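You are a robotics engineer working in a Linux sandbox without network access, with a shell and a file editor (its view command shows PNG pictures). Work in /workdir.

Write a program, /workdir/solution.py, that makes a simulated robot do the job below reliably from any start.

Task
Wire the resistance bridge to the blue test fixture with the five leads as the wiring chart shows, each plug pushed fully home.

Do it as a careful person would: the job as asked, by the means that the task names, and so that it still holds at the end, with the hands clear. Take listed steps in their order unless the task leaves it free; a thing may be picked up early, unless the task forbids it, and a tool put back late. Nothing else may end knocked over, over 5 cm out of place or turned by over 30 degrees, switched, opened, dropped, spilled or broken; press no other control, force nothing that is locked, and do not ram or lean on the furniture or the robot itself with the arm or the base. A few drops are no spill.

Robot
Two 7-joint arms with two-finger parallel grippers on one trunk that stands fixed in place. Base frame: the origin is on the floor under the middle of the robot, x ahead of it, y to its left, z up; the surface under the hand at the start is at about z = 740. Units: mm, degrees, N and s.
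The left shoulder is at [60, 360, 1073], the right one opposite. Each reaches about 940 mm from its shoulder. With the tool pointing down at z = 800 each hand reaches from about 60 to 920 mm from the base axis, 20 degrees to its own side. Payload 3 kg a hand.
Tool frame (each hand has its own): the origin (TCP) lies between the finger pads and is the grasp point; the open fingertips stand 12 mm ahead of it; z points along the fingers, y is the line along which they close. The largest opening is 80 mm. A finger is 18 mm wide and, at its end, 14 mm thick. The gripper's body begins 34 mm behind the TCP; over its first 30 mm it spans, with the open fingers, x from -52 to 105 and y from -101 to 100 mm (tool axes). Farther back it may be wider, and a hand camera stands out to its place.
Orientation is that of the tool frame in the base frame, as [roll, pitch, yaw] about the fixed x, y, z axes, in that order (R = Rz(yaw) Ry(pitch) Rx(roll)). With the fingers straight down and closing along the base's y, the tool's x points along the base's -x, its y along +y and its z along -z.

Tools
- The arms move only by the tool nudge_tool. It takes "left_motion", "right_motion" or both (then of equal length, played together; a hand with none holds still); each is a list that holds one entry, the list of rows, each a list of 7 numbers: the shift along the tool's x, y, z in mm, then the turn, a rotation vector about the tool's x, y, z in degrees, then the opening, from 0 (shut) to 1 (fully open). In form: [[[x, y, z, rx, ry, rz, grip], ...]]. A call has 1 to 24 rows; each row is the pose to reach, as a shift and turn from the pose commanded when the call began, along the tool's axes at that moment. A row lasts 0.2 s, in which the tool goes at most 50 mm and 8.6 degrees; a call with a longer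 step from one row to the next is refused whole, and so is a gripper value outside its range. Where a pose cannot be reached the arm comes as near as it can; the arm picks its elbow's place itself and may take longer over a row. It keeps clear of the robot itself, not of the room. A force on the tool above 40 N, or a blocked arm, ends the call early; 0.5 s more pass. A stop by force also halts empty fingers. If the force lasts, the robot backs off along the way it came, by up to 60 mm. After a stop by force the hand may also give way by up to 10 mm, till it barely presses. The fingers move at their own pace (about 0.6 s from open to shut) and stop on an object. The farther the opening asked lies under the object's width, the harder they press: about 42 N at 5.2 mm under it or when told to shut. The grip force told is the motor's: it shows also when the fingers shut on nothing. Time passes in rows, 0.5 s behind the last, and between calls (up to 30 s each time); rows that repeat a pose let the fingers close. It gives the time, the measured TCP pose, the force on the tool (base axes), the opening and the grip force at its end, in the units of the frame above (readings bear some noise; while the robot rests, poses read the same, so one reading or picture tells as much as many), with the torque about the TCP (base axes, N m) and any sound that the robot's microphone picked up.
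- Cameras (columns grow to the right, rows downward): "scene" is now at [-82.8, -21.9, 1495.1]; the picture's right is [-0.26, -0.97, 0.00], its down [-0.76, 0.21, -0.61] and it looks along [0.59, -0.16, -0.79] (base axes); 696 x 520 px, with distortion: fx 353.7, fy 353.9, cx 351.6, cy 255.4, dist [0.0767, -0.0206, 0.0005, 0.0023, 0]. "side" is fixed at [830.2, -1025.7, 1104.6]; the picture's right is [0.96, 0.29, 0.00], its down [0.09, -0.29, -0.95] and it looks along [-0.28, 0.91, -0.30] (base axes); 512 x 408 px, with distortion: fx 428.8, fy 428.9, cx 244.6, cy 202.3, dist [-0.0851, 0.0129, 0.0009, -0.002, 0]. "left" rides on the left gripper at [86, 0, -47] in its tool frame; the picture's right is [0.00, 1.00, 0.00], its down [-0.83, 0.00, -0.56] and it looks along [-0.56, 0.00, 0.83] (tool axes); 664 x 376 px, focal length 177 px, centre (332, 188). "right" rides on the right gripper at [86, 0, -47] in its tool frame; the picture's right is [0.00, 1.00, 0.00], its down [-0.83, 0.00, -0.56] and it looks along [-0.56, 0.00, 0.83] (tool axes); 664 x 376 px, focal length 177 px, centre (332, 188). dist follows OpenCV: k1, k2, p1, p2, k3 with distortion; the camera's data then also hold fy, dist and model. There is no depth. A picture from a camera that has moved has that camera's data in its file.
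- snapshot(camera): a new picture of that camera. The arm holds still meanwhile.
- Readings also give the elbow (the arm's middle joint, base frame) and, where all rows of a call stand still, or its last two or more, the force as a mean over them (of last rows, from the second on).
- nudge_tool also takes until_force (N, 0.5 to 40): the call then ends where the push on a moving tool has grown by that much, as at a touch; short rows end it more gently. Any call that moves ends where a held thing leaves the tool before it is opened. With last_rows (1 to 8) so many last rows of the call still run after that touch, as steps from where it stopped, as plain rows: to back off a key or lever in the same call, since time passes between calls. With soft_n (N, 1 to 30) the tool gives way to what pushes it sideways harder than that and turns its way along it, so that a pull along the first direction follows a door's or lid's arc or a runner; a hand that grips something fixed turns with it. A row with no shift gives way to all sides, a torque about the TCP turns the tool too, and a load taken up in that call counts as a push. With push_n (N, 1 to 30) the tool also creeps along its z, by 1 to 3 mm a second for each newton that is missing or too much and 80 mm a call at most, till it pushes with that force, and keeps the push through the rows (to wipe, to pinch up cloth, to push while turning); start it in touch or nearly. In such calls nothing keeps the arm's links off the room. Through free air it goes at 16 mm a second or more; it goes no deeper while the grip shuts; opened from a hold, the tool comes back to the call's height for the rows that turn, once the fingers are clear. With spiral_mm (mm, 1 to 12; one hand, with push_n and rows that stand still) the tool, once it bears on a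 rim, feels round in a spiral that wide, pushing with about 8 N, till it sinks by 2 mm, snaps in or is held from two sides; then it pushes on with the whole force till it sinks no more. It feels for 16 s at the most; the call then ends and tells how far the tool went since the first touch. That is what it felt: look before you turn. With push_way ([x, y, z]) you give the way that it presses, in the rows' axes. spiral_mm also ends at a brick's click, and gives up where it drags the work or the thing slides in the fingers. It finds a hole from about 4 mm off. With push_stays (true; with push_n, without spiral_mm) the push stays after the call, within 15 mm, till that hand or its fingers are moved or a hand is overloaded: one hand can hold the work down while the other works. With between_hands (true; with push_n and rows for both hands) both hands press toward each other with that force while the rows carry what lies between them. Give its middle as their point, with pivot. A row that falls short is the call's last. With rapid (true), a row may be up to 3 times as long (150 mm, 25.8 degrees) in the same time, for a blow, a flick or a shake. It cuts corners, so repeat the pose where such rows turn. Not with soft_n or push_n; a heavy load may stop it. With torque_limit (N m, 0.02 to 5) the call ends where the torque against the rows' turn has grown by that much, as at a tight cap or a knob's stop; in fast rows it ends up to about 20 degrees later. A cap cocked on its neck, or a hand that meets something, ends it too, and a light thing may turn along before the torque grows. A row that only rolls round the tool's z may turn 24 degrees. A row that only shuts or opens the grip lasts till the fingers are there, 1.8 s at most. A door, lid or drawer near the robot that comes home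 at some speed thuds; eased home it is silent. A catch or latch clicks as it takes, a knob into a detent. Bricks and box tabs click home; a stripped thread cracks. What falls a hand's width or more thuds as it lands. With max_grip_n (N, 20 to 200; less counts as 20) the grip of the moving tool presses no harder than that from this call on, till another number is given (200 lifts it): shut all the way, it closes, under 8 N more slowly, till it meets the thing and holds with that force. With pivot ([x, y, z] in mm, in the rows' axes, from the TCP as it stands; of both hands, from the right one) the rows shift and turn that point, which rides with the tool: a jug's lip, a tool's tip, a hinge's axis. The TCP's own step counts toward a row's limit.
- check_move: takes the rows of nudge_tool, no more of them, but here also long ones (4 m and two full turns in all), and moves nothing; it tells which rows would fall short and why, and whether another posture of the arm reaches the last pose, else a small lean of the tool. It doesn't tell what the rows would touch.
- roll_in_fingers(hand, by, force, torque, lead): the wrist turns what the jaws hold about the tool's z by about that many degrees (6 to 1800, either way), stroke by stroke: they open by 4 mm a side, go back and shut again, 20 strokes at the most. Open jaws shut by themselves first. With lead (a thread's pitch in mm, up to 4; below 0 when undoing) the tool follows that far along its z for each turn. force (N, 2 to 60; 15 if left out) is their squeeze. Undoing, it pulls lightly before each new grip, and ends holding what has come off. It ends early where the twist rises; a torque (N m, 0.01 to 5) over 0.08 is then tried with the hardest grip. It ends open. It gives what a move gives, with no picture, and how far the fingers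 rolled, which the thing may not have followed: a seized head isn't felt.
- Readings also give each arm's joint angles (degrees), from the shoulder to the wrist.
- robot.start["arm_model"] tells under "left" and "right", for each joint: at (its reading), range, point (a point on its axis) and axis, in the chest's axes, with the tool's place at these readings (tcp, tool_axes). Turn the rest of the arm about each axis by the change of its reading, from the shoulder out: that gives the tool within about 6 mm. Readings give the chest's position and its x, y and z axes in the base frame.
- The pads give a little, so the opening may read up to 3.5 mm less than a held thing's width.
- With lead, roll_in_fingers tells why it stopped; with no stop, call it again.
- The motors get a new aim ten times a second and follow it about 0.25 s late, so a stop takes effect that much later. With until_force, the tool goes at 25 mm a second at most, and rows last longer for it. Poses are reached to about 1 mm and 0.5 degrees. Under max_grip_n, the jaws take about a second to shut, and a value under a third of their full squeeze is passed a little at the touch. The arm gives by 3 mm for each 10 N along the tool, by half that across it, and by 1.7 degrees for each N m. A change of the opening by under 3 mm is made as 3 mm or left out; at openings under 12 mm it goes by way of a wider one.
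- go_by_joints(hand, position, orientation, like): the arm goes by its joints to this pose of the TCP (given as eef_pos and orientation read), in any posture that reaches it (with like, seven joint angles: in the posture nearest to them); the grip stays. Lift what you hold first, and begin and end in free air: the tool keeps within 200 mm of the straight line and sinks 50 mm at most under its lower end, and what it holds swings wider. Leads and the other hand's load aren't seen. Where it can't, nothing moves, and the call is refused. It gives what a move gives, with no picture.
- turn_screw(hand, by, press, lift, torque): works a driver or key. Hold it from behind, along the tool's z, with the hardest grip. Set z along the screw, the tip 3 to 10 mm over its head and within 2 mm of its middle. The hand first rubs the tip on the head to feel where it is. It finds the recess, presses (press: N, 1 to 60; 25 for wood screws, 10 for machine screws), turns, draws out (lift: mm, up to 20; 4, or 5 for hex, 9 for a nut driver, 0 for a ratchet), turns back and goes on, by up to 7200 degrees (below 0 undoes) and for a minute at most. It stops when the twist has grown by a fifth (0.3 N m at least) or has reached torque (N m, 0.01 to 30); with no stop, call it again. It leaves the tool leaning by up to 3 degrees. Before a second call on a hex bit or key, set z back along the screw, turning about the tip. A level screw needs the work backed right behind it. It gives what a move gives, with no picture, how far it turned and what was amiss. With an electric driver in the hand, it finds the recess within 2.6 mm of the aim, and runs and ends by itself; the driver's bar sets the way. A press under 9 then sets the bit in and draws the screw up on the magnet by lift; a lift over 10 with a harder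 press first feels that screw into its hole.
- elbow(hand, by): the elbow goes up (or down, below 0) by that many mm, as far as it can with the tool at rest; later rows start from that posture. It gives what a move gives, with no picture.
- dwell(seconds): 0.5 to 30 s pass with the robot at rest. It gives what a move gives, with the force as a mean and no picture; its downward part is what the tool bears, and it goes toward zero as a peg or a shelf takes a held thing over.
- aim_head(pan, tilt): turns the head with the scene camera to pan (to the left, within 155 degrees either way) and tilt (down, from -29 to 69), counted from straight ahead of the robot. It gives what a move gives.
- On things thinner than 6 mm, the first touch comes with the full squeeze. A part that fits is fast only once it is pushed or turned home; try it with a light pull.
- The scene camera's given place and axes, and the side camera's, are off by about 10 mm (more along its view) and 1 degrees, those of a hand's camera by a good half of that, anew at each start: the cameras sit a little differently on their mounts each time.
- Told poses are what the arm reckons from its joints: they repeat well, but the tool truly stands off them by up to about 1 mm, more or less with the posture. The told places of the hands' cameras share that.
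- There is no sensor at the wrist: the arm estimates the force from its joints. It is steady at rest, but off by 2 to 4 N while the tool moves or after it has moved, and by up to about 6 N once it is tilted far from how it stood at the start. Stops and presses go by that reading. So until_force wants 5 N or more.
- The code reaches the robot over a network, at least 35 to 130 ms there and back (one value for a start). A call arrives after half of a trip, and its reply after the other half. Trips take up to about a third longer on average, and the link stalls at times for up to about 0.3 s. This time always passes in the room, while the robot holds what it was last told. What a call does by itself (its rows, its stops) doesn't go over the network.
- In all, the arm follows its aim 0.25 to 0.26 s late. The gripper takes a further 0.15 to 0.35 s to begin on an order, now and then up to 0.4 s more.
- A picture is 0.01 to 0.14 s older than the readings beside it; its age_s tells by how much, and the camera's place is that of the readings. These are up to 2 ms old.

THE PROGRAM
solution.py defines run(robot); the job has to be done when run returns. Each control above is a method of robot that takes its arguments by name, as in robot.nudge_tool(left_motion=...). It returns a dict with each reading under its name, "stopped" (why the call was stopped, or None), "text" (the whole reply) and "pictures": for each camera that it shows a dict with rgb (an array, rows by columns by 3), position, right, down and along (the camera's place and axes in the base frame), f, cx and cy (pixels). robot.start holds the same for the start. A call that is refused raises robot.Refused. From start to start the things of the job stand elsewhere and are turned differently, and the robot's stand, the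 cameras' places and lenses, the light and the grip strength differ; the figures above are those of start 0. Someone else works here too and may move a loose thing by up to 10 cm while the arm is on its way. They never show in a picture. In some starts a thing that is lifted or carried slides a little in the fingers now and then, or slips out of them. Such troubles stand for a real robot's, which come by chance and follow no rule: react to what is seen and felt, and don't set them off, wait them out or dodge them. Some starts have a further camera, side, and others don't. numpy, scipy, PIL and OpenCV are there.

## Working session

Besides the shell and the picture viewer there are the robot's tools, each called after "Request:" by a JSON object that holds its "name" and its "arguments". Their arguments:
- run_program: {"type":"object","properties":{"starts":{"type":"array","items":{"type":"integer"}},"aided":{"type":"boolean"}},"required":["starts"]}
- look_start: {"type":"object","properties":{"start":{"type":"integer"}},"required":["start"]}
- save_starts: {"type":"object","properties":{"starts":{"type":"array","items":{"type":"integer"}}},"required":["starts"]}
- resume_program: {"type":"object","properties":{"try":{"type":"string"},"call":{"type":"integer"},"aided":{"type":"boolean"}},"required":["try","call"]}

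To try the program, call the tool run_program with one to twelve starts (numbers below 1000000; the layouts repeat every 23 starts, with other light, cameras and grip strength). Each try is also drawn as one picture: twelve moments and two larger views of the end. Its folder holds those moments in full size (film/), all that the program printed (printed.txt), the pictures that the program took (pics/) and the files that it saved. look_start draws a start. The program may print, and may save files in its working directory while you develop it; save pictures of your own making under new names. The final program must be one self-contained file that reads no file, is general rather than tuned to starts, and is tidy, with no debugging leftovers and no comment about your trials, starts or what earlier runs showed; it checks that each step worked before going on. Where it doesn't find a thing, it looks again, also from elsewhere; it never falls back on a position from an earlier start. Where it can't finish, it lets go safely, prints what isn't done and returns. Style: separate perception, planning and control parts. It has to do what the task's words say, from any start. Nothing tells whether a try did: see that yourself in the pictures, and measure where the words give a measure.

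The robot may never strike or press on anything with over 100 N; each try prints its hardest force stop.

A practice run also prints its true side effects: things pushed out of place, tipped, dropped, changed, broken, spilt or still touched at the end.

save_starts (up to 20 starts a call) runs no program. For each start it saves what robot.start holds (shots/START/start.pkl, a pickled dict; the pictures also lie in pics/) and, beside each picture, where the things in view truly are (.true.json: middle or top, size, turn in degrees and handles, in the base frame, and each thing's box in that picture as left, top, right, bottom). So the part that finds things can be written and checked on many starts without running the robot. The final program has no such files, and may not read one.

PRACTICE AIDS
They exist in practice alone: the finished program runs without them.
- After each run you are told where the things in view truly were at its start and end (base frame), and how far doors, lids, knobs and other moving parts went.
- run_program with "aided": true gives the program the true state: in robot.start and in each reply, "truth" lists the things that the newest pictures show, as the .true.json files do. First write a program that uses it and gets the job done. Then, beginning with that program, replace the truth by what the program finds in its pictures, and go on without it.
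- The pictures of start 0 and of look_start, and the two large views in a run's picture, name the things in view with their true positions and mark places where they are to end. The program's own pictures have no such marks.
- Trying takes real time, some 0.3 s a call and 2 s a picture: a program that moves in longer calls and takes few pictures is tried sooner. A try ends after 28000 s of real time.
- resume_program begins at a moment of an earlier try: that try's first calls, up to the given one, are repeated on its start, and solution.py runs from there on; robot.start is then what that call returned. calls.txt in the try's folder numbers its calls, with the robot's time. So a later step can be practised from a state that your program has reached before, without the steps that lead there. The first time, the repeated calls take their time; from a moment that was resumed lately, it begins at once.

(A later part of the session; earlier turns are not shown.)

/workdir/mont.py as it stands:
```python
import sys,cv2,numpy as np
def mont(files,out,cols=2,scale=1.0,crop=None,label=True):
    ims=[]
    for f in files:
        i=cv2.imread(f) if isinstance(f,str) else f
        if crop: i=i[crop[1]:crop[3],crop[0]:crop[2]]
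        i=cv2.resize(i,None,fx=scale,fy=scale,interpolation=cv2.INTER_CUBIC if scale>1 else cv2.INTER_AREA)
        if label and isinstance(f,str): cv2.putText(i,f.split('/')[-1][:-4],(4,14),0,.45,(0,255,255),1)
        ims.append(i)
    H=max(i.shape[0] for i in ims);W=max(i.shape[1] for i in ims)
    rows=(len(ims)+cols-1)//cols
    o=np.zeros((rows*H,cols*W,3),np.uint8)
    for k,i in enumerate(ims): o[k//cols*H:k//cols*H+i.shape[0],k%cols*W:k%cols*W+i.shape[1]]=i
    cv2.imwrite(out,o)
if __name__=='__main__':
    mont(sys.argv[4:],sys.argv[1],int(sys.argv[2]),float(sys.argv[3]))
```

```bash
cd /workdir && ls -la . src runs && cat src/a_geometry.py src/b_sockets.py
```

```text
.:
total 176
drwxr-xr-x  8 agent agent  4096 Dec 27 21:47 .
drwxr-xr-x 22 root  root   4096 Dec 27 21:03 ..
-rw-r--r--  1 agent agent  1004 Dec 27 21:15 aid.py
-rw-r--r--  1 agent agent  2378 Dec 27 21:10 base.py
-rw-r--r--  1 agent agent  6251 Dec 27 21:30 cal.pkl
-rw-r--r--  1 agent agent   890 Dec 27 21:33 dbg.py
-rw-r--r--  1 agent agent  1054 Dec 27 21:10 e1.py
-rw-r--r--  1 agent agent  1037 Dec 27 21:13 e2.py
-rw-r--r--  1 agent agent  1096 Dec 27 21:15 e3.py
-rw-r--r--  1 agent agent  1858 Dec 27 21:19 e4.py
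-rw-r--r--  1 agent agent  1362 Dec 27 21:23 e5.py
-rw-r--r--  1 agent agent  2933 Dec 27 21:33 e6.py
-rw-r--r--  1 agent agent  2392 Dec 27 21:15 kin.py
-rw-r--r--  1 agent agent   109 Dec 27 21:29 lib.py
-rwxr-xr-x  1 agent agent    57 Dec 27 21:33 mk.sh
-rw-r--r--  1 agent agent   814 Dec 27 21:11 mont.py
drwxr-xr-x  2 agent agent  4096 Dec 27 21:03 pics
drwxr-xr-x 32 agent agent  4096 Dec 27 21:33 runs
drwxr-xr-x 28 agent agent  4096 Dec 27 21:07 shots
-rw-r--r--  1 agent agent 17377 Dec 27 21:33 solution.py
drwxr-xr-x  2 agent agent  4096 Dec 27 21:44 src
drwxr-xr-x  3 agent agent  4096 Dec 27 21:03 start0
-rw-r--r--  1 agent agent  2057 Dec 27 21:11 t1.py
-rw-r--r--  1 agent agent  1560 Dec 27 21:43 t10.py
-rw-r--r--  1 agent agent   866 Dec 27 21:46 t11.py
-rw-r--r--  1 agent agent   881 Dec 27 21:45 t12.py
-rw-r--r--  1 agent agent   906 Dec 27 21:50 t13.py
-rw-r--r--  1 agent agent  1201 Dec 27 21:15 t2.py
-rw-r--r--  1 agent agent   271 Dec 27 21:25 t3.py
-rw-r--r--  1 agent agent   287 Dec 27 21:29 t4.py
-rw-r--r--  1 agent agent  1035 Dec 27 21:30 t5.py
-rw-r--r--  1 agent agent  1475 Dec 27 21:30 t6.py
-rw-r--r--  1 agent agent   780 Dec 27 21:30 t7.py
-rw-r--r--  1 agent agent   811 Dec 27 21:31 t8.py
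-rw-r--r--  1 agent agent   425 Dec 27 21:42 t9.py
-rw-r--r--  1 agent agent  1134 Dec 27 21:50 tl.py
-rw-r--r--  1 agent agent   229 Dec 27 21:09 truthlib.py
drwxr-xr-x  2 agent agent  4096 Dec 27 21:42 v
-rw-r--r--  1 agent agent   317 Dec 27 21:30 views.py

runs:
total 128
drwxr-xr-x 32 agent agent 4096 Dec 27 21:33 .
drwxr-xr-x  8 agent agent 4096 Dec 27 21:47 ..
drwxr-xr-x  4 agent agent 4096 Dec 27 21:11 003_start0
drwxr-xr-x  4 agent agent 4096 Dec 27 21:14 004_start0
drwxr-xr-x  4 agent agent 4096 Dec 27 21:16 005_start0
drwxr-xr-x  4 agent agent 4096 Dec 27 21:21 006_start0
drwxr-xr-x  4 agent agent 4096 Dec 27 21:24 007_start13
drwxr-xr-x  4 agent agent 4096 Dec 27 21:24 007_start17
drwxr-xr-x  4 agent agent 4096 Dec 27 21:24 007_start20
drwxr-xr-x  4 agent agent 4096 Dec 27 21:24 007_start9
drwxr-xr-x  4 agent agent 4096 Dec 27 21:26 008_start0
drwxr-xr-x  4 agent agent 4096 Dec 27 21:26 008_start1
drwxr-xr-x  4 agent agent 4096 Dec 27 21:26 008_start10
drwxr-xr-x  4 agent agent 4096 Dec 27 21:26 008_start2
drwxr-xr-x  4 agent agent 4096 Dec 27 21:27 008_start3
drwxr-xr-x  4 agent agent 4096 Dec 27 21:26 008_start4
drwxr-xr-x  4 agent agent 4096 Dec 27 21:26 008_start5
drwxr-xr-x  4 agent agent 4096 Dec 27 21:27 008_start6
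drwxr-xr-x  4 agent agent 4096 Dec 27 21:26 008_start7
drwxr-xr-x  4 agent agent 4096 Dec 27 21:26 008_start8
drwxr-xr-x  4 agent agent 4096 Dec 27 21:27 009_start11
drwxr-xr-x  4 agent agent 4096 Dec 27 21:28 009_start12
drwxr-xr-x  4 agent agent 4096 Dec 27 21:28 009_start14
drwxr-xr-x  4 agent agent 4096 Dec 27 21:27 009_start15
drwxr-xr-x  4 agent agent 4096 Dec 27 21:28 009_start16
drwxr-xr-x  4 agent agent 4096 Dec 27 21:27 009_start18
drwxr-xr-x  4 agent agent 4096 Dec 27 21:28 009_start19
drwxr-xr-x  4 agent agent 4096 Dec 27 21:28 009_start21
drwxr-xr-x  4 agent agent 4096 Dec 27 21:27 009_start22
drwxr-xr-x  4 agent agent 4096 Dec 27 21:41 010_start1
drwxr-xr-x  4 agent agent 4096 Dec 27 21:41 010_start16
drwxr-xr-x  4 agent agent 4096 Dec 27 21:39 010_start2

src:
total 36
drwxr-xr-x 2 agent agent 4096 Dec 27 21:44 .
drwxr-xr-x 8 agent agent 4096 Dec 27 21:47 ..
-rw-r--r-- 1 agent agent 4478 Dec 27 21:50 a_geometry.py
-rw-r--r-- 1 agent agent 7551 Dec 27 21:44 b_sockets.py
-rw-r--r-- 1 agent agent 8190 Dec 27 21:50 c_leads.py
-rw-r--r-- 1 agent agent 3654 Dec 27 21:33 m_arm.py
"""Wires the resistance bridge to the test fixture as the wiring chart shows.

The right hand does the work with its own camera.  Lengths are in mm, angles
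in degrees, and all places are in the robot's base frame.
"""
import itertools
from dataclasses import dataclass, field

import cv2
import numpy as np
from scipy import ndimage
from scipy.optimize import least_squares
from scipy.spatial import cKDTree
from scipy.spatial.transform import Rotation

# =============================================================================
# The things, and geometry
# =============================================================================

COLOURS = ("red", "yellow", "green", "blue", "black")
NOMINAL_TABLE = 740.0
SOCKET_HEIGHT = 40.0
SOCKET_PITCH = 42.0
SOCKET_RADIUS = 8.0
BRIDGE, FIXTURE = 0, 1
PLUG_RADIUS = 6.5
PIN_TIP, BODY_FRONT, BODY_BACK, PLUG_END = 28.5, 10.5, -17.5, -28.5   # along a plug, from its middle
UP = np.array([0.0, 0.0, 1.0])


def unit(vector):
    vector = np.asarray(vector, float)
    return vector / np.linalg.norm(vector)


def direction(heading):
    return np.array([np.cos(np.radians(heading)), np.sin(np.radians(heading)), 0.0])


def heading_of(vector):
    return np.degrees(np.arctan2(vector[1], vector[0]))


def wrap(angle):
    return (angle + 180.0) % 360.0 - 180.0


def turned(rotation_vector):
    return Rotation.from_rotvec(rotation_vector, degrees=True).as_matrix()


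def hand_axes(heading, lean):
    """Tool axes with the camera behind and the fingers leaning towards the heading."""
    ahead, angle = direction(heading), np.radians(lean)
    z = ahead * np.sin(angle) - UP * np.cos(angle)
    x = -ahead * np.cos(angle) - UP * np.sin(angle)
    return np.column_stack([x, np.cross(z, x), z])


@dataclass
class Panel:
    """A row of five sockets: its middle, and the heading that leads into them."""
    middle: np.ndarray
    heading: float

    @property
    def inward(self):
        return direction(self.heading)

    @property
    def right(self):
        return direction(self.heading - 90.0)

    def socket(self, index):
        return self.middle + (index - 2) * SOCKET_PITCH * self.right

    def point(self, right, inward, height):
        """A place given from the foot of the middle socket."""
        return self.middle + right * self.right + inward * self.inward + (height - SOCKET_HEIGHT) * UP

    def local(self, points):
        axes = np.column_stack([self.right, self.inward, UP])
        return (np.asarray(points) - self.middle) @ axes + SOCKET_HEIGHT * UP


@dataclass
class Block:
    """An upright box, given by its limits in a panel's frame."""
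    frame: Panel
    low: tuple
    high: tuple

    def distance(self, points):
        """Distance of points from the box, below 0 inside it."""
        local = self.frame.local(points)
        beyond = np.maximum(self.low - local, local - self.high)
        return np.linalg.norm(np.maximum(beyond, 0), axis=-1) + np.minimum(beyond.max(axis=-1), 0)

    def hides(self, eye, points):
        """Whether the box stands between the eye and each point."""
        start = self.frame.local(eye)
        rays = self.frame.local(points) - start + 1e-6
        near, far = (self.low - start) / rays, (self.high - start) / rays
        entry, leave = np.minimum(near, far).max(axis=-1), np.maximum(near, far).min(axis=-1)
        return (entry < leave) & (entry < 1) & (leave > 0)


@dataclass
class Plug:
    """A loose plug: its middle, the heading of its pin, and how well it was seen."""
    colour: str
    middle: np.ndarray
    heading: float
    score: float = 0.0

    def along(self, distance):
        return self.middle + distance * direction(self.heading)


@dataclass
class Bench:
    """What is known of the work place.  The frame is the bridge's front as first found."""
    frame: Panel
    panels: list
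    white: np.ndarray = field(default_factory=lambda: np.ones(3))
    plugged: dict = field(default_factory=dict)

    @property
    def table(self):
        return self.frame.middle[2] - SOCKET_HEIGHT

    def boxes(self):
        return [Block(self.panels[BRIDGE], (-113, 0, 0), (113, 150, 105)),
                Block(self.panels[FIXTURE], (-116, 0, 0), (116, 150, 82))]

    def seated_plugs(self):
        return [Block(self.panels[number], ((index - 2) * SOCKET_PITCH - 7, -42, SOCKET_HEIGHT - 7),
                      ((index - 2) * SOCKET_PITCH + 7, 0, SOCKET_HEIGHT + 7))
                for number, index in self.plugged]


# =============================================================================
# Perception: pictures, sockets and the camera's mount
# =============================================================================

class Mount:
    """How the hand camera truly sits against its told place, in its own axes."""

    def __init__(self, turn=(0, 0, 0), shift=(0, 0, 0)):
        self.turn, self.shift = np.array(turn, float), np.array(shift, float)
        self.rotation = turned(self.turn)


class View:
    """A picture with the place of its camera."""

    def __init__(self, picture, mount, opening=80.0):
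        self.opening = opening
        self.rgb = np.asarray(picture["rgb"], np.float32)
        self.grey = self.rgb.mean(axis=2)
        self.focal = float(picture["f"])
        self.centre = np.array([picture["cx"], picture["cy"]], float) - 0.5
        self.told_position = np.array(picture["position"], float)
        axes = np.column_stack([picture["right"], picture["down"], picture["along"]])
        self.told_axes = Rotation.from_matrix(axes).as_matrix()
        self.set_mount(mount)

    def set_mount(self, mount):
        self.position = self.told_position + self.told_axes @ mount.shift
        self.axes = self.told_axes @ mount.rotation

    def project(self, points):
        seen = (np.asarray(points) - self.position) @ self.axes
        depth = np.where(seen[..., 2:] > 1.0, seen[..., 2:], 1e-3)
        return seen[..., :2] / depth * self.focal + self.centre

    def at_height(self, pixels, height):
        """Where the rays of these pixels meet a level plane; NaN if they don't."""
        flat = (np.asarray(pixels, float) - self.centre) / self.focal
        rays = np.concatenate([flat, np.ones_like(flat[..., :1])], axis=-1) @ self.axes.T
        with np.errstate(divide="ignore", invalid="ignore"):
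            reach = (height - self.position[2]) / rays[..., 2:]
        return self.position + np.where(reach > 0, reach, np.nan) * rays

    def sample(self, image, points):
        """The image's values at a 2-D array of places; NaN outside the picture."""
        pixels = np.clip(self.project(points), -1e4, 1e4).astype(np.float32)
        return cv2.remap(image, pixels[..., 0], pixels[..., 1], cv2.INTER_LINEAR,
                         borderMode=cv2.BORDER_CONSTANT, borderValue=(np.nan,) * 3)


def dark_spots(view):
    """Pixels at the middles of small, compact dark patches on a light ground."""
    grey = cv2.GaussianBlur(view.grey, (0, 0), 0.6)
    ground = cv2.morphologyEx(grey, cv2.MORPH_CLOSE, np.ones((25, 25), np.uint8))
    spots = []
    for level in (0.55, 0.65, 0.75):
        count, _, stats, middles = cv2.connectedComponentsWithStats((grey < level * ground).astype(np.uint8))
        for (_, _, width, height, area), middle in zip(stats[1:], middles[1:]):
            if 6 <= area <= 900 and area > 0.45 * width * height and max(width, height) < 3.5 * min(width, height):
                if all(np.hypot(*(middle - other)) > 2 for other in spots):
                    spots.append(middle)
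    return np.array(spots).reshape(-1, 2)


def socket_outline(view, panel, index):
    """The pixel at the middle of a socket's dark disc near its expected place, or None."""
    angles = np.linspace(0, 2 * np.pi, 32, endpoint=False)
    spokes = np.column_stack([np.cos(angles), np.sin(angles)])
    radii = np.arange(5.0, 11.6, 0.25)
    plane = np.array([panel.right, UP])
    steps = np.arange(-18.0, 18.1, 0.5)
    grid = np.stack(np.meshgrid(steps, steps), axis=-1)
    patch = view.sample(view.grey, panel.socket(index) + grid @ plane)
    if not np.isfinite(patch).all():
        return None
    inner = np.hypot(*grid[14:-14, 14:-14].transpose(2, 0, 1))
    template = np.clip(inner - SOCKET_RADIUS + 0.5, 0, 1).astype(np.float32)
    match = cv2.matchTemplate(patch, template, cv2.TM_CCOEFF_NORMED, mask=(inner <= 11).astype(np.float32))
    row, column = np.unravel_index(np.nanargmax(match), match.shape)
    middle = np.array([column - 14, row - 14]) * 0.5
    for _ in range(2):
        rays = view.sample(view.grey, panel.socket(index) + (middle + spokes[:, None] * radii[:, None]) @ plane)
        dark, light = np.median(rays[:, :4]), np.median(rays[:, -6:])
        if not dark < 0.7 * light:
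            return None
        edge = radii[0] - 0.125 + 0.25 * np.clip((light - rays) / (light - dark), 0, 1).sum(axis=1)
        clean = (np.abs(rays[:, -6:].mean(axis=1) - light) < 0.3 * (light - dark)) & (rays[:, 0] < (dark + light) / 2)
        if clean.sum() < 24:
            return None
        terms = np.column_stack([spokes, np.ones(len(spokes))])[clean]
        fit = np.linalg.lstsq(terms, edge[clean], rcond=None)[0]
        middle = middle + fit[:2]
    if abs(fit[2] - SOCKET_RADIUS) > 1.3 or np.std(terms @ fit - edge[clean]) > 0.6:
        return None
    return view.project(panel.socket(index) + middle @ plane)


def sight_sockets(view, panel):
    """The sockets of a panel that a picture shows plainly, as (index, pixel)."""
    if (panel.middle - view.position) @ panel.inward < 30:
        return []
    found = [(index, socket_outline(view, panel, index)) for index in range(5)]
    return [(index, pixel) for index, pixel in found if pixel is not None]


def find_panels(view, table):
    """All rows of five sockets in a picture."""
    places = view.at_height(dark_spots(view), table + SOCKET_HEIGHT)
    places = places[np.linalg.norm(places - view.position, axis=1) < 800]
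    if len(places) < 5:
        return []
    tree, rows = cKDTree(places), []
    for first, last in tree.query_pairs(4.5 * SOCKET_PITCH):
        span = places[last] - places[first]
        if np.linalg.norm(span) < 3.6 * SOCKET_PITCH:
            continue
        misses, members = tree.query(places[first] + np.outer(np.arange(5) / 4, span))
        if misses.max() > 4.0:
            continue
        panel = Panel(places[members].mean(axis=0), heading_of(span) + 90.0)
        if (panel.middle - view.position) @ panel.inward < 0:
            panel.heading = wrap(panel.heading + 180.0)
        rows.append((len(sight_sockets(view, panel)), -misses.sum(), panel))
    panels = []
    for plain, _, panel in sorted(rows, key=lambda row: row[:2], reverse=True):
        if plain >= 3 and all(np.linalg.norm(panel.middle - other.middle) > 150 for other in panels):
            panels.append(panel)
    return panels


def calibrate(views, panels, mount):
    """Fits the camera's mount and the panels to the sockets that several views show."""
    for view in views:
        view.set_mount(mount)
    sightings = [(view, number, index, pixel) for view in views for number, panel in enumerate(panels)
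                 for index, pixel in sight_sockets(view, panel)]

    def unpack(values):
        rows = values[7:].reshape(-1, 3)
        return (Mount(values[:3], values[3:6]),
                [Panel(np.array([x, y, values[6]]), heading) for x, y, heading in rows])

    def errors(values):
        trial, rows = unpack(values)
        for view in views:
            view.set_mount(trial)
        misses = [view.project(rows[number].socket(index)) - pixel for view, number, index, pixel in sightings]
        return np.concatenate(misses + [0.2 * values[:3], 0.04 * values[3:6]])

    guess = np.concatenate([mount.turn, mount.shift, [panels[0].middle[2]]]
                           + [[*panel.middle[:2], panel.heading] for panel in panels])
    fit = least_squares(errors, guess, loss="soft_l1", f_scale=0.5)
    return (*unpack(fit.x), errors(fit.x)[:-6].reshape(-1, 2))
```

```bash
cd /workdir && cat src/c_leads.py src/m_arm.py && cat mk.sh dbg.py lib.py tl.py views.py
```

```text
# =============================================================================
# Perception: leads and plugs
# =============================================================================

def ramp(values, low, high):
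    return np.clip((values - low) / (high - low), 0.0, 1.0)


def colour_shares(rgb):
    """How much each pixel of a white-balanced image looks like each bright lead."""
    red, green, blue = np.moveaxis(rgb / (rgb.max(axis=-1, keepdims=True) + 6.0), -1, 0)
    return {"red": ramp(red - np.maximum(green, blue), 0.2, 0.45),
            "yellow": ramp(np.minimum(red, green) - blue, 0.24, 0.44),
            "green": ramp(green - np.maximum(red, blue), 0.08, 0.24),
            "blue": ramp(blue - red, 0.32, 0.5)}


def behind_hand(view, points):
    """Whether points are out of the picture or may be hidden by the fingers."""
    column, row = np.moveaxis(view.project(points) - view.centre, -1, 0)
    reach = (view.opening / 2 + 14) * 1.8 + 20 + 1.1 * (row - 42)
    return (row > 140) | (row < -186) | (np.abs(column) > 330) | ((row > 42) & (np.abs(column) < reach))


class TopView:
    """A patch of the table seen from straight above, pieced together from views."""

    def __init__(self, views, bench, low, high, step):
        self.frame, self.low, self.step = bench.frame, np.array(low, float), step
        right, inward = np.meshgrid(*(np.arange(a, b, step) for a, b in zip(low, high)))
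        self.places = self.frame.point(right[..., None], inward[..., None], PLUG_RADIUS - 1.0)
        nearest = np.full(right.shape, np.inf)
        self.shares = {name: np.zeros(right.shape, np.float32) for name in COLOURS + ("pin",)}
        for view in views:
            hidden = behind_hand(view, self.places)
            for block in bench.boxes() + bench.seated_plugs():
                hidden |= Block(block.frame, np.subtract(block.low, 2), np.add(block.high, 2)).hides(
                    view.position, self.places)
            distance = np.where(hidden, np.inf, np.linalg.norm(self.places - view.position, axis=-1))
            rgb = np.nan_to_num(view.sample(view.rgb, self.places)) / bench.white.astype(np.float32)
            for name, share in self.classify(rgb, hidden).items():
                np.copyto(self.shares[name], share, where=distance < nearest, casting="unsafe")
            nearest = np.minimum(nearest, distance)
        self.seen = np.isfinite(nearest)

    def disc(self, width):
        size = 2 * int(width / self.step / 2) + 1
        return cv2.getStructuringElement(cv2.MORPH_ELLIPSE, (size, size))

    def classify(self, rgb, hidden):
        rgb = cv2.GaussianBlur(rgb, (0, 0), 0.6 / self.step) + 1.0
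        shares = colour_shares(rgb)
        lightest, darkest = rgb.max(axis=-1), rgb.min(axis=-1)
        other = hidden | (sum(shares.values()) > 0.3)
        mat = np.where(other, np.median(lightest[~other]), lightest)
        ground = cv2.medianBlur(np.clip(mat, 1, 255).astype(np.uint8), 2 * int(25 / self.step) + 1)
        shares["black"] = np.clip(np.log(ground / lightest) / 0.35, -0.2, 2.0)
        shares["pin"] = np.clip(np.log(darkest / ground) / 0.5, -0.4, 1.5)
        return shares

    def pixels(self, points):
        return (self.frame.local(points)[..., :2] - self.low) / self.step

    def value(self, image, points):
        column, row = np.moveaxis(self.pixels(points), -1, 0)
        return ndimage.map_coordinates(image, [row, column], order=1)

    def lead_mask(self, colour):
        """Where a lead of this colour shows.  Black must stand out from shadows."""
        share = self.shares[colour]
        if colour == "black":
            share = cv2.morphologyEx(share, cv2.MORPH_TOPHAT, self.disc(17))
        return cv2.morphologyEx((share > 0.6).astype(np.uint8), cv2.MORPH_OPEN, self.disc(2.5)) > 0


# What tells a plug from above.  Each cue is a strip that has to stand out against one or two
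# others; a strip is (back, front, from, to) along and across the plug.
PLUG_CUES = (
    ("lead", (-16, 9, 3.5, 6), [(-16, 9, 8, 10)]),
    ("lead", (-16, 9, -6, -3.5), [(-16, 9, -10, -8)]),
    ("lead", (5, 9, -5, 5), [(12, 16, -5, 5)]),
    ("lead", (-16.5, -12, -6, 6), [(-29, -23, 5, 7), (-29, -23, -7, -5)]),
    ("lead", (-40, -22, -1, 1), [(-40, -26, 5, 7), (-40, -26, -7, -5)]),
    ("pin", (12.5, 26, -0.8, 0.8), [(12.5, 26, 3.5, 5.5), (12.5, 26, -5.5, -3.5)]),
)


def plug_scores(top, colour, middles, headings):
    """How much it looks as if a plug lay at each of these poses, from 0 to 1."""
    columns, rows = top.pixels(middles).T[:, :, None].astype(np.float32)
    angles = np.radians(headings - heading_of(top.frame.right))[:, None].astype(np.float32)
    cos, sin = np.cos(angles) / top.step, np.sin(angles) / top.step

    def mean(image, strip):
        along, across = (grid.ravel().astype(np.float32) for grid in
                         np.meshgrid(np.linspace(*strip[:2], 5), np.linspace(*strip[2:], 4)))
        return cv2.remap(image, columns + along * cos - across * sin, rows + along * sin + across * cos,
                         cv2.INTER_LINEAR).mean(axis=1)

    logs = []
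    for kind, strip, others in PLUG_CUES:
        image = top.shares[colour if kind == "lead" else kind]
        contrasts = [mean(image, strip) - mean(image, other) for other in others]
        contrast = (np.min(contrasts, axis=0) + np.mean(contrasts, axis=0)) / 2
        logs.append(np.log(0.04 + np.tanh(1.3 * np.maximum(contrast, 0))))
    return np.exp(np.mean(logs, axis=0))


def refine_plug(top, plug):
    """The best pose near that of the plug, with its score."""
    grid = np.array(list(itertools.product(range(-3, 4), repeat=3)), float)
    for size in (1.0, 0.4, 0.2):
        middles = plug.along(size * 1.5 * grid[:, :1]) + size * 0.7 * grid[:, 1:2] * direction(plug.heading + 90)
        headings = plug.heading + size * 2.0 * grid[:, 2]
        scores = plug_scores(top, plug.colour, middles, headings)
        best = np.argmax(scores)
        plug = Plug(plug.colour, middles[best], wrap(headings[best]), float(scores[best]))
    return plug


def find_plugs(top, colour, count):
    """The best few matches for a loose plug of this colour, best first."""
    stride = max(1, round(2.0 / top.step))
    body = cv2.GaussianBlur(top.shares[colour], (0, 0), 4.0 / top.step)[::stride, ::stride]
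    seeds = top.places[::stride, ::stride][body > (0.3 if colour == "black" else 0.6)][:30000] + UP
    if len(seeds) == 0:
        return []
    headings = np.arange(0.0, 360.0, 10.0)
    scores = np.array([plug_scores(top, colour, seeds, np.full(len(seeds), heading)) for heading in headings])
    best, plugs = scores.max(axis=0), []
    while len(plugs) < count + 3 and best.max() > 0.1:
        peak = np.argmax(best)
        plugs.append(refine_plug(top, Plug(colour, seeds[peak], headings[np.argmax(scores[:, peak])])))
        best[np.linalg.norm(seeds - seeds[peak], axis=1) < 25] = 0
    return sorted(plugs, key=lambda plug: -plug.score)[:count]


def trace_cable(top, plug, length=300.0, stride=10.0):
    """Points along the cable, from the plug's end on."""
    share = cv2.GaussianBlur(top.lead_mask(plug.colour).astype(np.float32), (0, 0), 1.5 / top.step)
    bends = np.arange(-24.0, 24.1, 3.0)
    paths = plug.along(PLUG_END)[None, None]
    headings, scores = np.array([plug.heading + 180.0]), np.zeros(1)
    for _ in range(int(length / stride)):
        turns = (headings[:, None] + bends).ravel()
        parents = np.repeat(np.arange(len(paths)), len(bends))
        steps = stride * np.column_stack([np.cos(np.radians(turns)), np.sin(np.radians(turns)), 0 * turns])
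        probes = paths[parents, -1][:, None] + steps[:, None] * np.array([0.33, 0.67, 1.0])[:, None]
        gains = scores[parents] + top.value(share, probes).mean(axis=1) - np.tile((bends / 35) ** 2, len(paths))
        order = np.argsort(-gains)
        cells = np.round(np.column_stack([probes[order, -1, :2] / 1.5, turns[order] / 8]))
        keep = order[np.sort(np.unique(cells, axis=0, return_index=True)[1])[:120]]
        paths = np.concatenate([paths[parents[keep]], probes[keep, -1:]], axis=1)
        headings, scores = turns[keep], gains[keep]
    return paths[0]


# =============================================================================
# Control: one arm
# =============================================================================

@dataclass
class Pose:
    """A place of the TCP, with the heading and lean of hand_axes."""
    position: np.ndarray
    heading: float
    lean: float

    @property
    def axes(self):
        return hand_axes(self.heading, self.lean)

    def shifted(self, shift):
        return Pose(self.position + shift, self.heading, self.lean)

    def towards(self, other, share):
        return Pose(self.position + share * (other.position - self.position),
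                    self.heading + share * (other.heading - self.heading),
                    self.lean + share * (other.lean - self.lean))


class Arm:
    """Moves one arm through poses, and keeps its latest readings."""

    MAX_ROWS = 24
    FULL_OPENING = 80.0

    def __init__(self, robot, side):
        self.robot, self.side = robot, side
        self.reply = robot.start
        self.opening = self.FULL_OPENING
        self.middle_heading = 45.0

    def reading(self, name):
        return np.array(self.reply[f"{self.side}_{name}"], float)

    @property
    def position(self):
        return self.reading("eef_pos")

    @property
    def axes(self):
        return Rotation.from_euler("xyz", self.reading("orientation"), degrees=True).as_matrix()

    @property
    def pose(self):
        axes = self.axes
        heading = self.unwound(heading_of(axes[:, 1]) - 90.0)
        return Pose(self.position, heading, np.degrees(np.arctan2(-axes[2, 0], -axes[2, 2])))

    def unwound(self, heading):
        """The heading as it lies within the wrist's range."""
        return self.middle_heading + wrap(heading - self.middle_heading)

    def rows_to(self, poses):
        position, axes = self.position, self.axes
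        return [[*map(float, (pose.position - position) @ axes),
                 *map(float, Rotation.from_matrix(axes.T @ pose.axes).as_rotvec(degrees=True)),
                 self.opening / self.FULL_OPENING] for pose in poses]

    def play(self, rows, **options):
        self.reply = self.robot.nudge_tool(**{f"{self.side}_motion": [rows]}, **options)
        return self.reply["stopped"] is None

    def go(self, *targets, step=35.0, turn=7.0, **options):
        """Moves through the poses, by at most step mm and turn degrees a row; False if stopped."""
        path, last = [], self.pose
        for target in targets:
            angle = np.hypot(target.heading - last.heading, target.lean - last.lean)
            count = int(max(np.linalg.norm(target.position - last.position) / step, angle / turn)) + 1
            path += [last.towards(target, (k + 1) / count) for k in range(count)]
            last = target
        calls = -(-len(path) // self.MAX_ROWS)
        for part in np.array_split(np.arange(len(path)), calls):
            if not self.play(self.rows_to([path[k] for k in part]), **options):
                return False
        return True

    def settle(self, target, tolerance=0.6):
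        """Corrects the pose until it is within the tolerance."""
        for _ in range(3):
            if np.linalg.norm(self.position - target.position) < tolerance:
                break
            self.go(target)

    def grip(self, opening):
        """Drives the fingers to an opening, and gives the width that they reach."""
        self.opening = opening
        self.play([[0.0] * 6 + [opening / self.FULL_OPENING]] * 2)
        return float(self.reading("width"))

    def picture(self):
        return self.robot.snapshot(camera=self.side)["pictures"][self.side]

#!/bin/bash
cat src/[a-y]_*.py dbg.py "$@" > solution.py

# ---- development helpers ----
import pickle,time,sys
LOG=open('log.txt','w')
def log(*a):
    with np.printoptions(precision=1,suppress=True,linewidth=200): print(*a,file=LOG,flush=True)
def truth(r):
    T=r.get('truth',[]); return T['things'] if isinstance(T,dict) else T
def true_plugs(robot,col,cams=('scene',)):
    T=[]
    for c in cams:
        try: T+=[t for t in truth(robot.snapshot(camera=c)) if t not in T]
        except Exception as e: pass
    P=[t for t in T if t['name']==col+' banana plug']; L=[t for t in T if t['name']==col+' test lead']
    out=[]
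    for t in P:
        c=np.array(t['centre']); hd=t.get('yaw',0)+90
        if L:
            e=min(np.array(L[0]['corners']),key=lambda e:np.linalg.norm(e-c))
            if direction(hd)@(c-e)<0: hd+=180
        out.append((c,wrap(hd),t.get('tilt')))
    out.sort(key=lambda a:a[0]@direction(-45))
    return out
import glob
for _f in sorted(glob.glob('/workdir/src/[a-y]_*.py')): exec(compile(open(_f).read(),_f,'exec'))
from lib import *
from views import *
from mont import mont
import pickle,sys,time
np.set_printoptions(precision=1,suppress=True,linewidth=200)
cal=pickle.load(open('cal.pkl','rb'))
def setup(n):
    S=views(n); m=Mount(*cal[n][:2]); P=[Panel(*p) for p in cal[n][2]]; b=Bench(P[0],P)
    v=View(S['over']['pic'],m)
    G=P[0].point(np.arange(-150,400,5.)[None,:,None],np.arange(-250,-60,5.)[:,None,None],0)
    mat=np.nanmedian(v.sample(v.rgb,G).reshape(-1,3),axis=0); b.white=mat/mat.mean()
    return S,m,b
BGR=dict(red=(0,0,255),yellow=(0,220,255),green=(0,200,0),blue=(255,80,0),black=(160,160,160),pin=(255,255,255))
def draw(top,plugs=(),paths=()):
    im=sum(top.lead_mask(c)[...,None]*np.array(BGR[c])*.8 for c in COLOURS)+(~top.seen)[...,None]*np.array([50,0,50])
    im=np.clip(im,0,255).astype(np.uint8)
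    for p in plugs:
        a,b=top.pixels(p.along(-17.5)),top.pixels(p.along(28.5)); cv2.line(im,tuple(np.round(a).astype(int)),tuple(np.round(b).astype(int)),(255,0,255),1)
    for p in paths:
        for q in top.pixels(p): cv2.circle(im,tuple(np.round(q).astype(int)),1,(255,255,255),-1)
    return im[::-1].copy()
import pickle,glob,cv2,numpy as np
def views(n):
    f=sorted(glob.glob(f'runs/00[789]_start{n}/views.pkl'))[-1]
    return {v['name']:v for v in pickle.load(open(f,'rb'))}
def alltruth(S):
    T={}
    for v in S.values():
        for t in v['truth']: T[(t['name'],tuple(t['centre']))]=t
    return list(T.values())
```

```bash
cd /workdir && cat e6.py && cat t13.py && cat kin.py && cat t9.py
```

```text
def run(robot):
    L=Arm(robot,'left'); A=Arm(robot,'right')
    L.middle_heading=0; L.go(Pose(np.array([330,380,1120.]),0,0))
    br=[t for t in truth(robot.start) if t['name']=='resistance bridge'][0]
    B=Panel(np.array([*br['centre'][:2],780.])-75*direction(45),45)
    CP=np.array([86,0,-47.]); m=Mount(); vs=[]
    for u,v,z,hd,th in ((130,-170,170,0,10),(140,-170,140,-40,10),(130,-160,150,45,10),(130,-130,190,0,-20),(0,-160,110,0,27),(255,-160,110,0,15)):
        A.go(Pose(B.point(u,v,z)-hand_axes(45+hd,th)@CP,45+hd,th)); vs.append(View(A.picture(),m))
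    P=sorted(find_panels(vs[0],740),key=lambda p:p.middle@B.right)
    for _ in range(2): m,P,e=calibrate(vs,P,m)
    log('mount',m.turn,m.shift,[B.local(p.middle) for p in P],np.sqrt((e**2).mean()))
    pics=[]
    def snap(name):
        pics.append(dict(name=name,pic=A.picture(),last={k:v for k,v in A.reply.items() if k not in('pictures','truth')},mount=(m.turn,m.shift),panels=[(p.middle,p.heading) for p in P]))
        pickle.dump(pics,open('views.pkl','wb'))
    def tp(col):
        T=true_plugs(robot,col); log('   true',col,[(B.local(c),h,t) for c,h,t in T],'tcp',B.local(A.position),'F',A.reading('ft_force'),'w',A.reading('width')); return T
    for col,pan,k,off,end in (('black',0,4,(0,0),0),('blue',0,3,(3,0),0),('red',0,0,(0,3),0),('red',1,1,(-3,-2),1),('blue',1,2,(0,0),1)):
        A.go(Pose(B.point(-50,-200,200),45,0))
        T=tp(col); c,hd,_=T[0] if end==0 else T[-1]
        hd=A.unwound(hd); g=c-10*direction(hd); g[2]=740+14
        G=Pose(g,hd,26); A.opening=24
        A.go(G.shifted(100*UP),G.shifted(25*UP)); A.settle(G.shifted(25*UP)); A.go(G,step=10); A.settle(G)
        w=A.grip(0); up=A.position[2]-746.5; snap(col+' held'); tp(col)
        A.go(G.shifted(70*UP),step=20)
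        p=P[pan]; S=p.socket(k); tip=38.5
        I=Pose(S-(tip+8)*p.inward+up*UP+off[0]*p.right+off[1]*UP,p.heading,26)
        A.go(I.shifted(40*UP-40*p.inward),step=25,turn=6); snap(col+' far'); A.go(I,step=10); A.settle(I); snap(col+' near'); tp(col)
        if off==(0,0):
            F0=A.reading('ft_force')
            for i in range(14):
                A.play([[*map(float,2.5*p.inward@A.axes),0,0,0,0]]*3)
                log('   step',i,p.local(A.position),'F %.1f'%((A.reading('ft_force')-F0)@p.inward),A.reply['stopped'],A.reply.get('heard'))
                if (A.reading('ft_force')-F0)@p.inward<-22: break
        else:
            t=A.reply['time_s']
            A.play([[0]*7]*4,push_n=18,spiral_mm=5,push_way=list(map(float,p.inward@A.axes)))
            log('SPIRAL',A.reply['time_s']-t,p.local(A.position),A.reply['stopped'],A.reply.get('heard'),[l for l in A.reply['text'].split('\n') if not l.startswith(('left','right','chest','head ','time'))])
        snap(col+' in'); tp(col)
        A.grip(24); A.go(A.pose.shifted(70*UP-15*p.inward),step=20); snap(col+' done'); tp(col)
    A.go(Pose(B.point(130,-200,250),45,-20)); snap('end')
from tl import *
ims=[];M=[]
for n in range(23):
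  S,m,b=setup(n); T=alltruth(S); t0=time.time()
  top=TopView([View(S[k]['pic'],m) for k in ('t0','t1','t2','over')],b,(-215,-275),(560,80),1.25)
  s=''
  for c in COLOURS:
    P=find_plugs(top,c,4); good=[];bad=[0]; s+=' | '+c[:3]
    for p in P:
        t=min([t for t in T if t['name']==c+' banana plug'],key=lambda t:np.linalg.norm(t['centre']-p.middle))
        d=p.middle-t['centre']; e=np.array([d@direction(p.heading),d@direction(p.heading+90),(p.heading-t['yaw'])%180-90])
        ok=(np.abs(e)<(8,4,8)).all(); (good if ok else bad).append(p.score)
        if ok: s+=' %.2f'%p.score+(f'{e}' if (np.abs(e)>(5,2.5,3.5)).any() else '')
    s+=' (%.2f)'%max(bad)+(' MISS' if len(good)<2 or min(good)<max(bad) else '')
  print(n,s,'%.1f'%(time.time()-t0))
  if len(good)<2 or min(good)<max(bad)+.2: ims.append(draw(top,P))
mont(ims[:8],'v/a.png',2,1.3)
import numpy as np,pickle
from scipy.spatial.transform import Rotation as Rot
from base import *
class Kin:
    def __init__(s,start,h):
        m=start['arm_model'][h]; c=np.array(start['chest position'])
        s.at=np.array(m['at']);s.rng=np.array(m['range']);s.pt=np.array(m['point'])+c;s.ax=np.array(m['axis']);s.ax/=np.linalg.norm(s.ax,axis=1)[:,None]
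        s.tcp=np.array(m['tcp'])+c;s.R=np.array(m['tool_axes']).T
    def fk(s,q):
        R=np.eye(3);t=np.zeros(3);P=[];A=[]
        Rs=Rot.from_rotvec(s.ax*np.radians(q-s.at)[:,None]).as_matrix()
        for k in range(7):
            P.append(R@s.pt[k]+t);A.append(R@s.ax[k])
            t=t+R@(s.pt[k]-Rs[k]@s.pt[k]);R=R@Rs[k]
        return R@s.tcp+t,R@s.R,np.array(P),np.array(A)
    def ik(s,p,R,q0,margin=3,it=80):
        q=np.array(q0,float);mid=s.rng.mean(1);half=(s.rng[:,1]-s.rng[:,0])/2
        for i in range(it):
            x,Rx,P,A=s.fk(q)
            e=np.r_[(p-x)/300,Rot.from_matrix(R@Rx.T).as_rotvec()]
            J=np.vstack([np.cross(A,x-P).T/300,A.T])
            Ji=J.T@np.linalg.inv(J@J.T+1e-3*np.eye(6))
            g=-((q-mid)/half)**7*.3*(i<it-15)
            dq=np.degrees(Ji@e+(np.eye(7)-Ji@J)@g)
            q=np.clip(q+dq*min(1,15/np.abs(dq).max()),s.rng[:,0]+margin,s.rng[:,1]-margin)
        return q,np.linalg.norm(e[:3])*300,np.degrees(np.linalg.norm(e[3:])),P
if __name__=='__main__':
    from truthlib import load
    U=head(-45);V=head(45)
    np.set_printoptions(precision=0,suppress=True,linewidth=150)
    for n in (0,6,14,22):
        st=pickle.load(open(f'shots/{n}/start.pkl','rb'))
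        b=[t for t in load(n) if t['name']=='resistance bridge'][0]['centre']
        o=np.array([*b[:2],740.])-75*V
        for h,q0,cases in (('right',[20,20,0,120,0,40,-190],[(-84,-20,50,0),(84,-20,50,0),(170,-20,50,12),(336,-20,50,12),(336,-20,50,-12),(470,-100,15,-90),(350,-240,15,-90)]),
                           ('right',[20,20,0,120,0,40,110],[(-84,-20,50,0),(84,-20,50,0),(-160,-100,15,90),(-40,-240,15,90),(-160,-240,15,90)]),
                           ('left',[40,20,0,100,0,70,-60],[(-84,-20,50,0),(84,-20,50,0),(170,-20,50,0),(-160,-100,15,90),(-40,-240,15,90),(-160,-240,15,90)])):
            K=Kin(st,h)
            for u,v,z,hd in cases:
                q,ep,er,P=K.ik(o+u*U+v*V+z*EZ,oriA(45+hd,38),q0)
                print(n,h,(u,v,z,hd),q,'err %.0f %.0f'%(ep,er),'elbow',P[3])
import pickle,sys,cv2
from mont import mont
V=pickle.load(open(sys.argv[1]+'/views.pkl','rb'))
ims=[]
for k in map(int,sys.argv[3:]):
    v=V[k]; i=cv2.cvtColor(v['pic']['rgb'][::-1,::-1].copy(),cv2.COLOR_RGB2BGR)
    if sys.argv[2]=='z': i=cv2.resize(i[20:200,212:452],None,fx=2.7,fy=2.7,interpolation=cv2.INTER_CUBIC)
    cv2.putText(i,f"{k} {v['name']}",(4,14),0,.5,(0,255,255),1); ims.append(i)
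mont(ims,'v/a.png',3,1.0)
```

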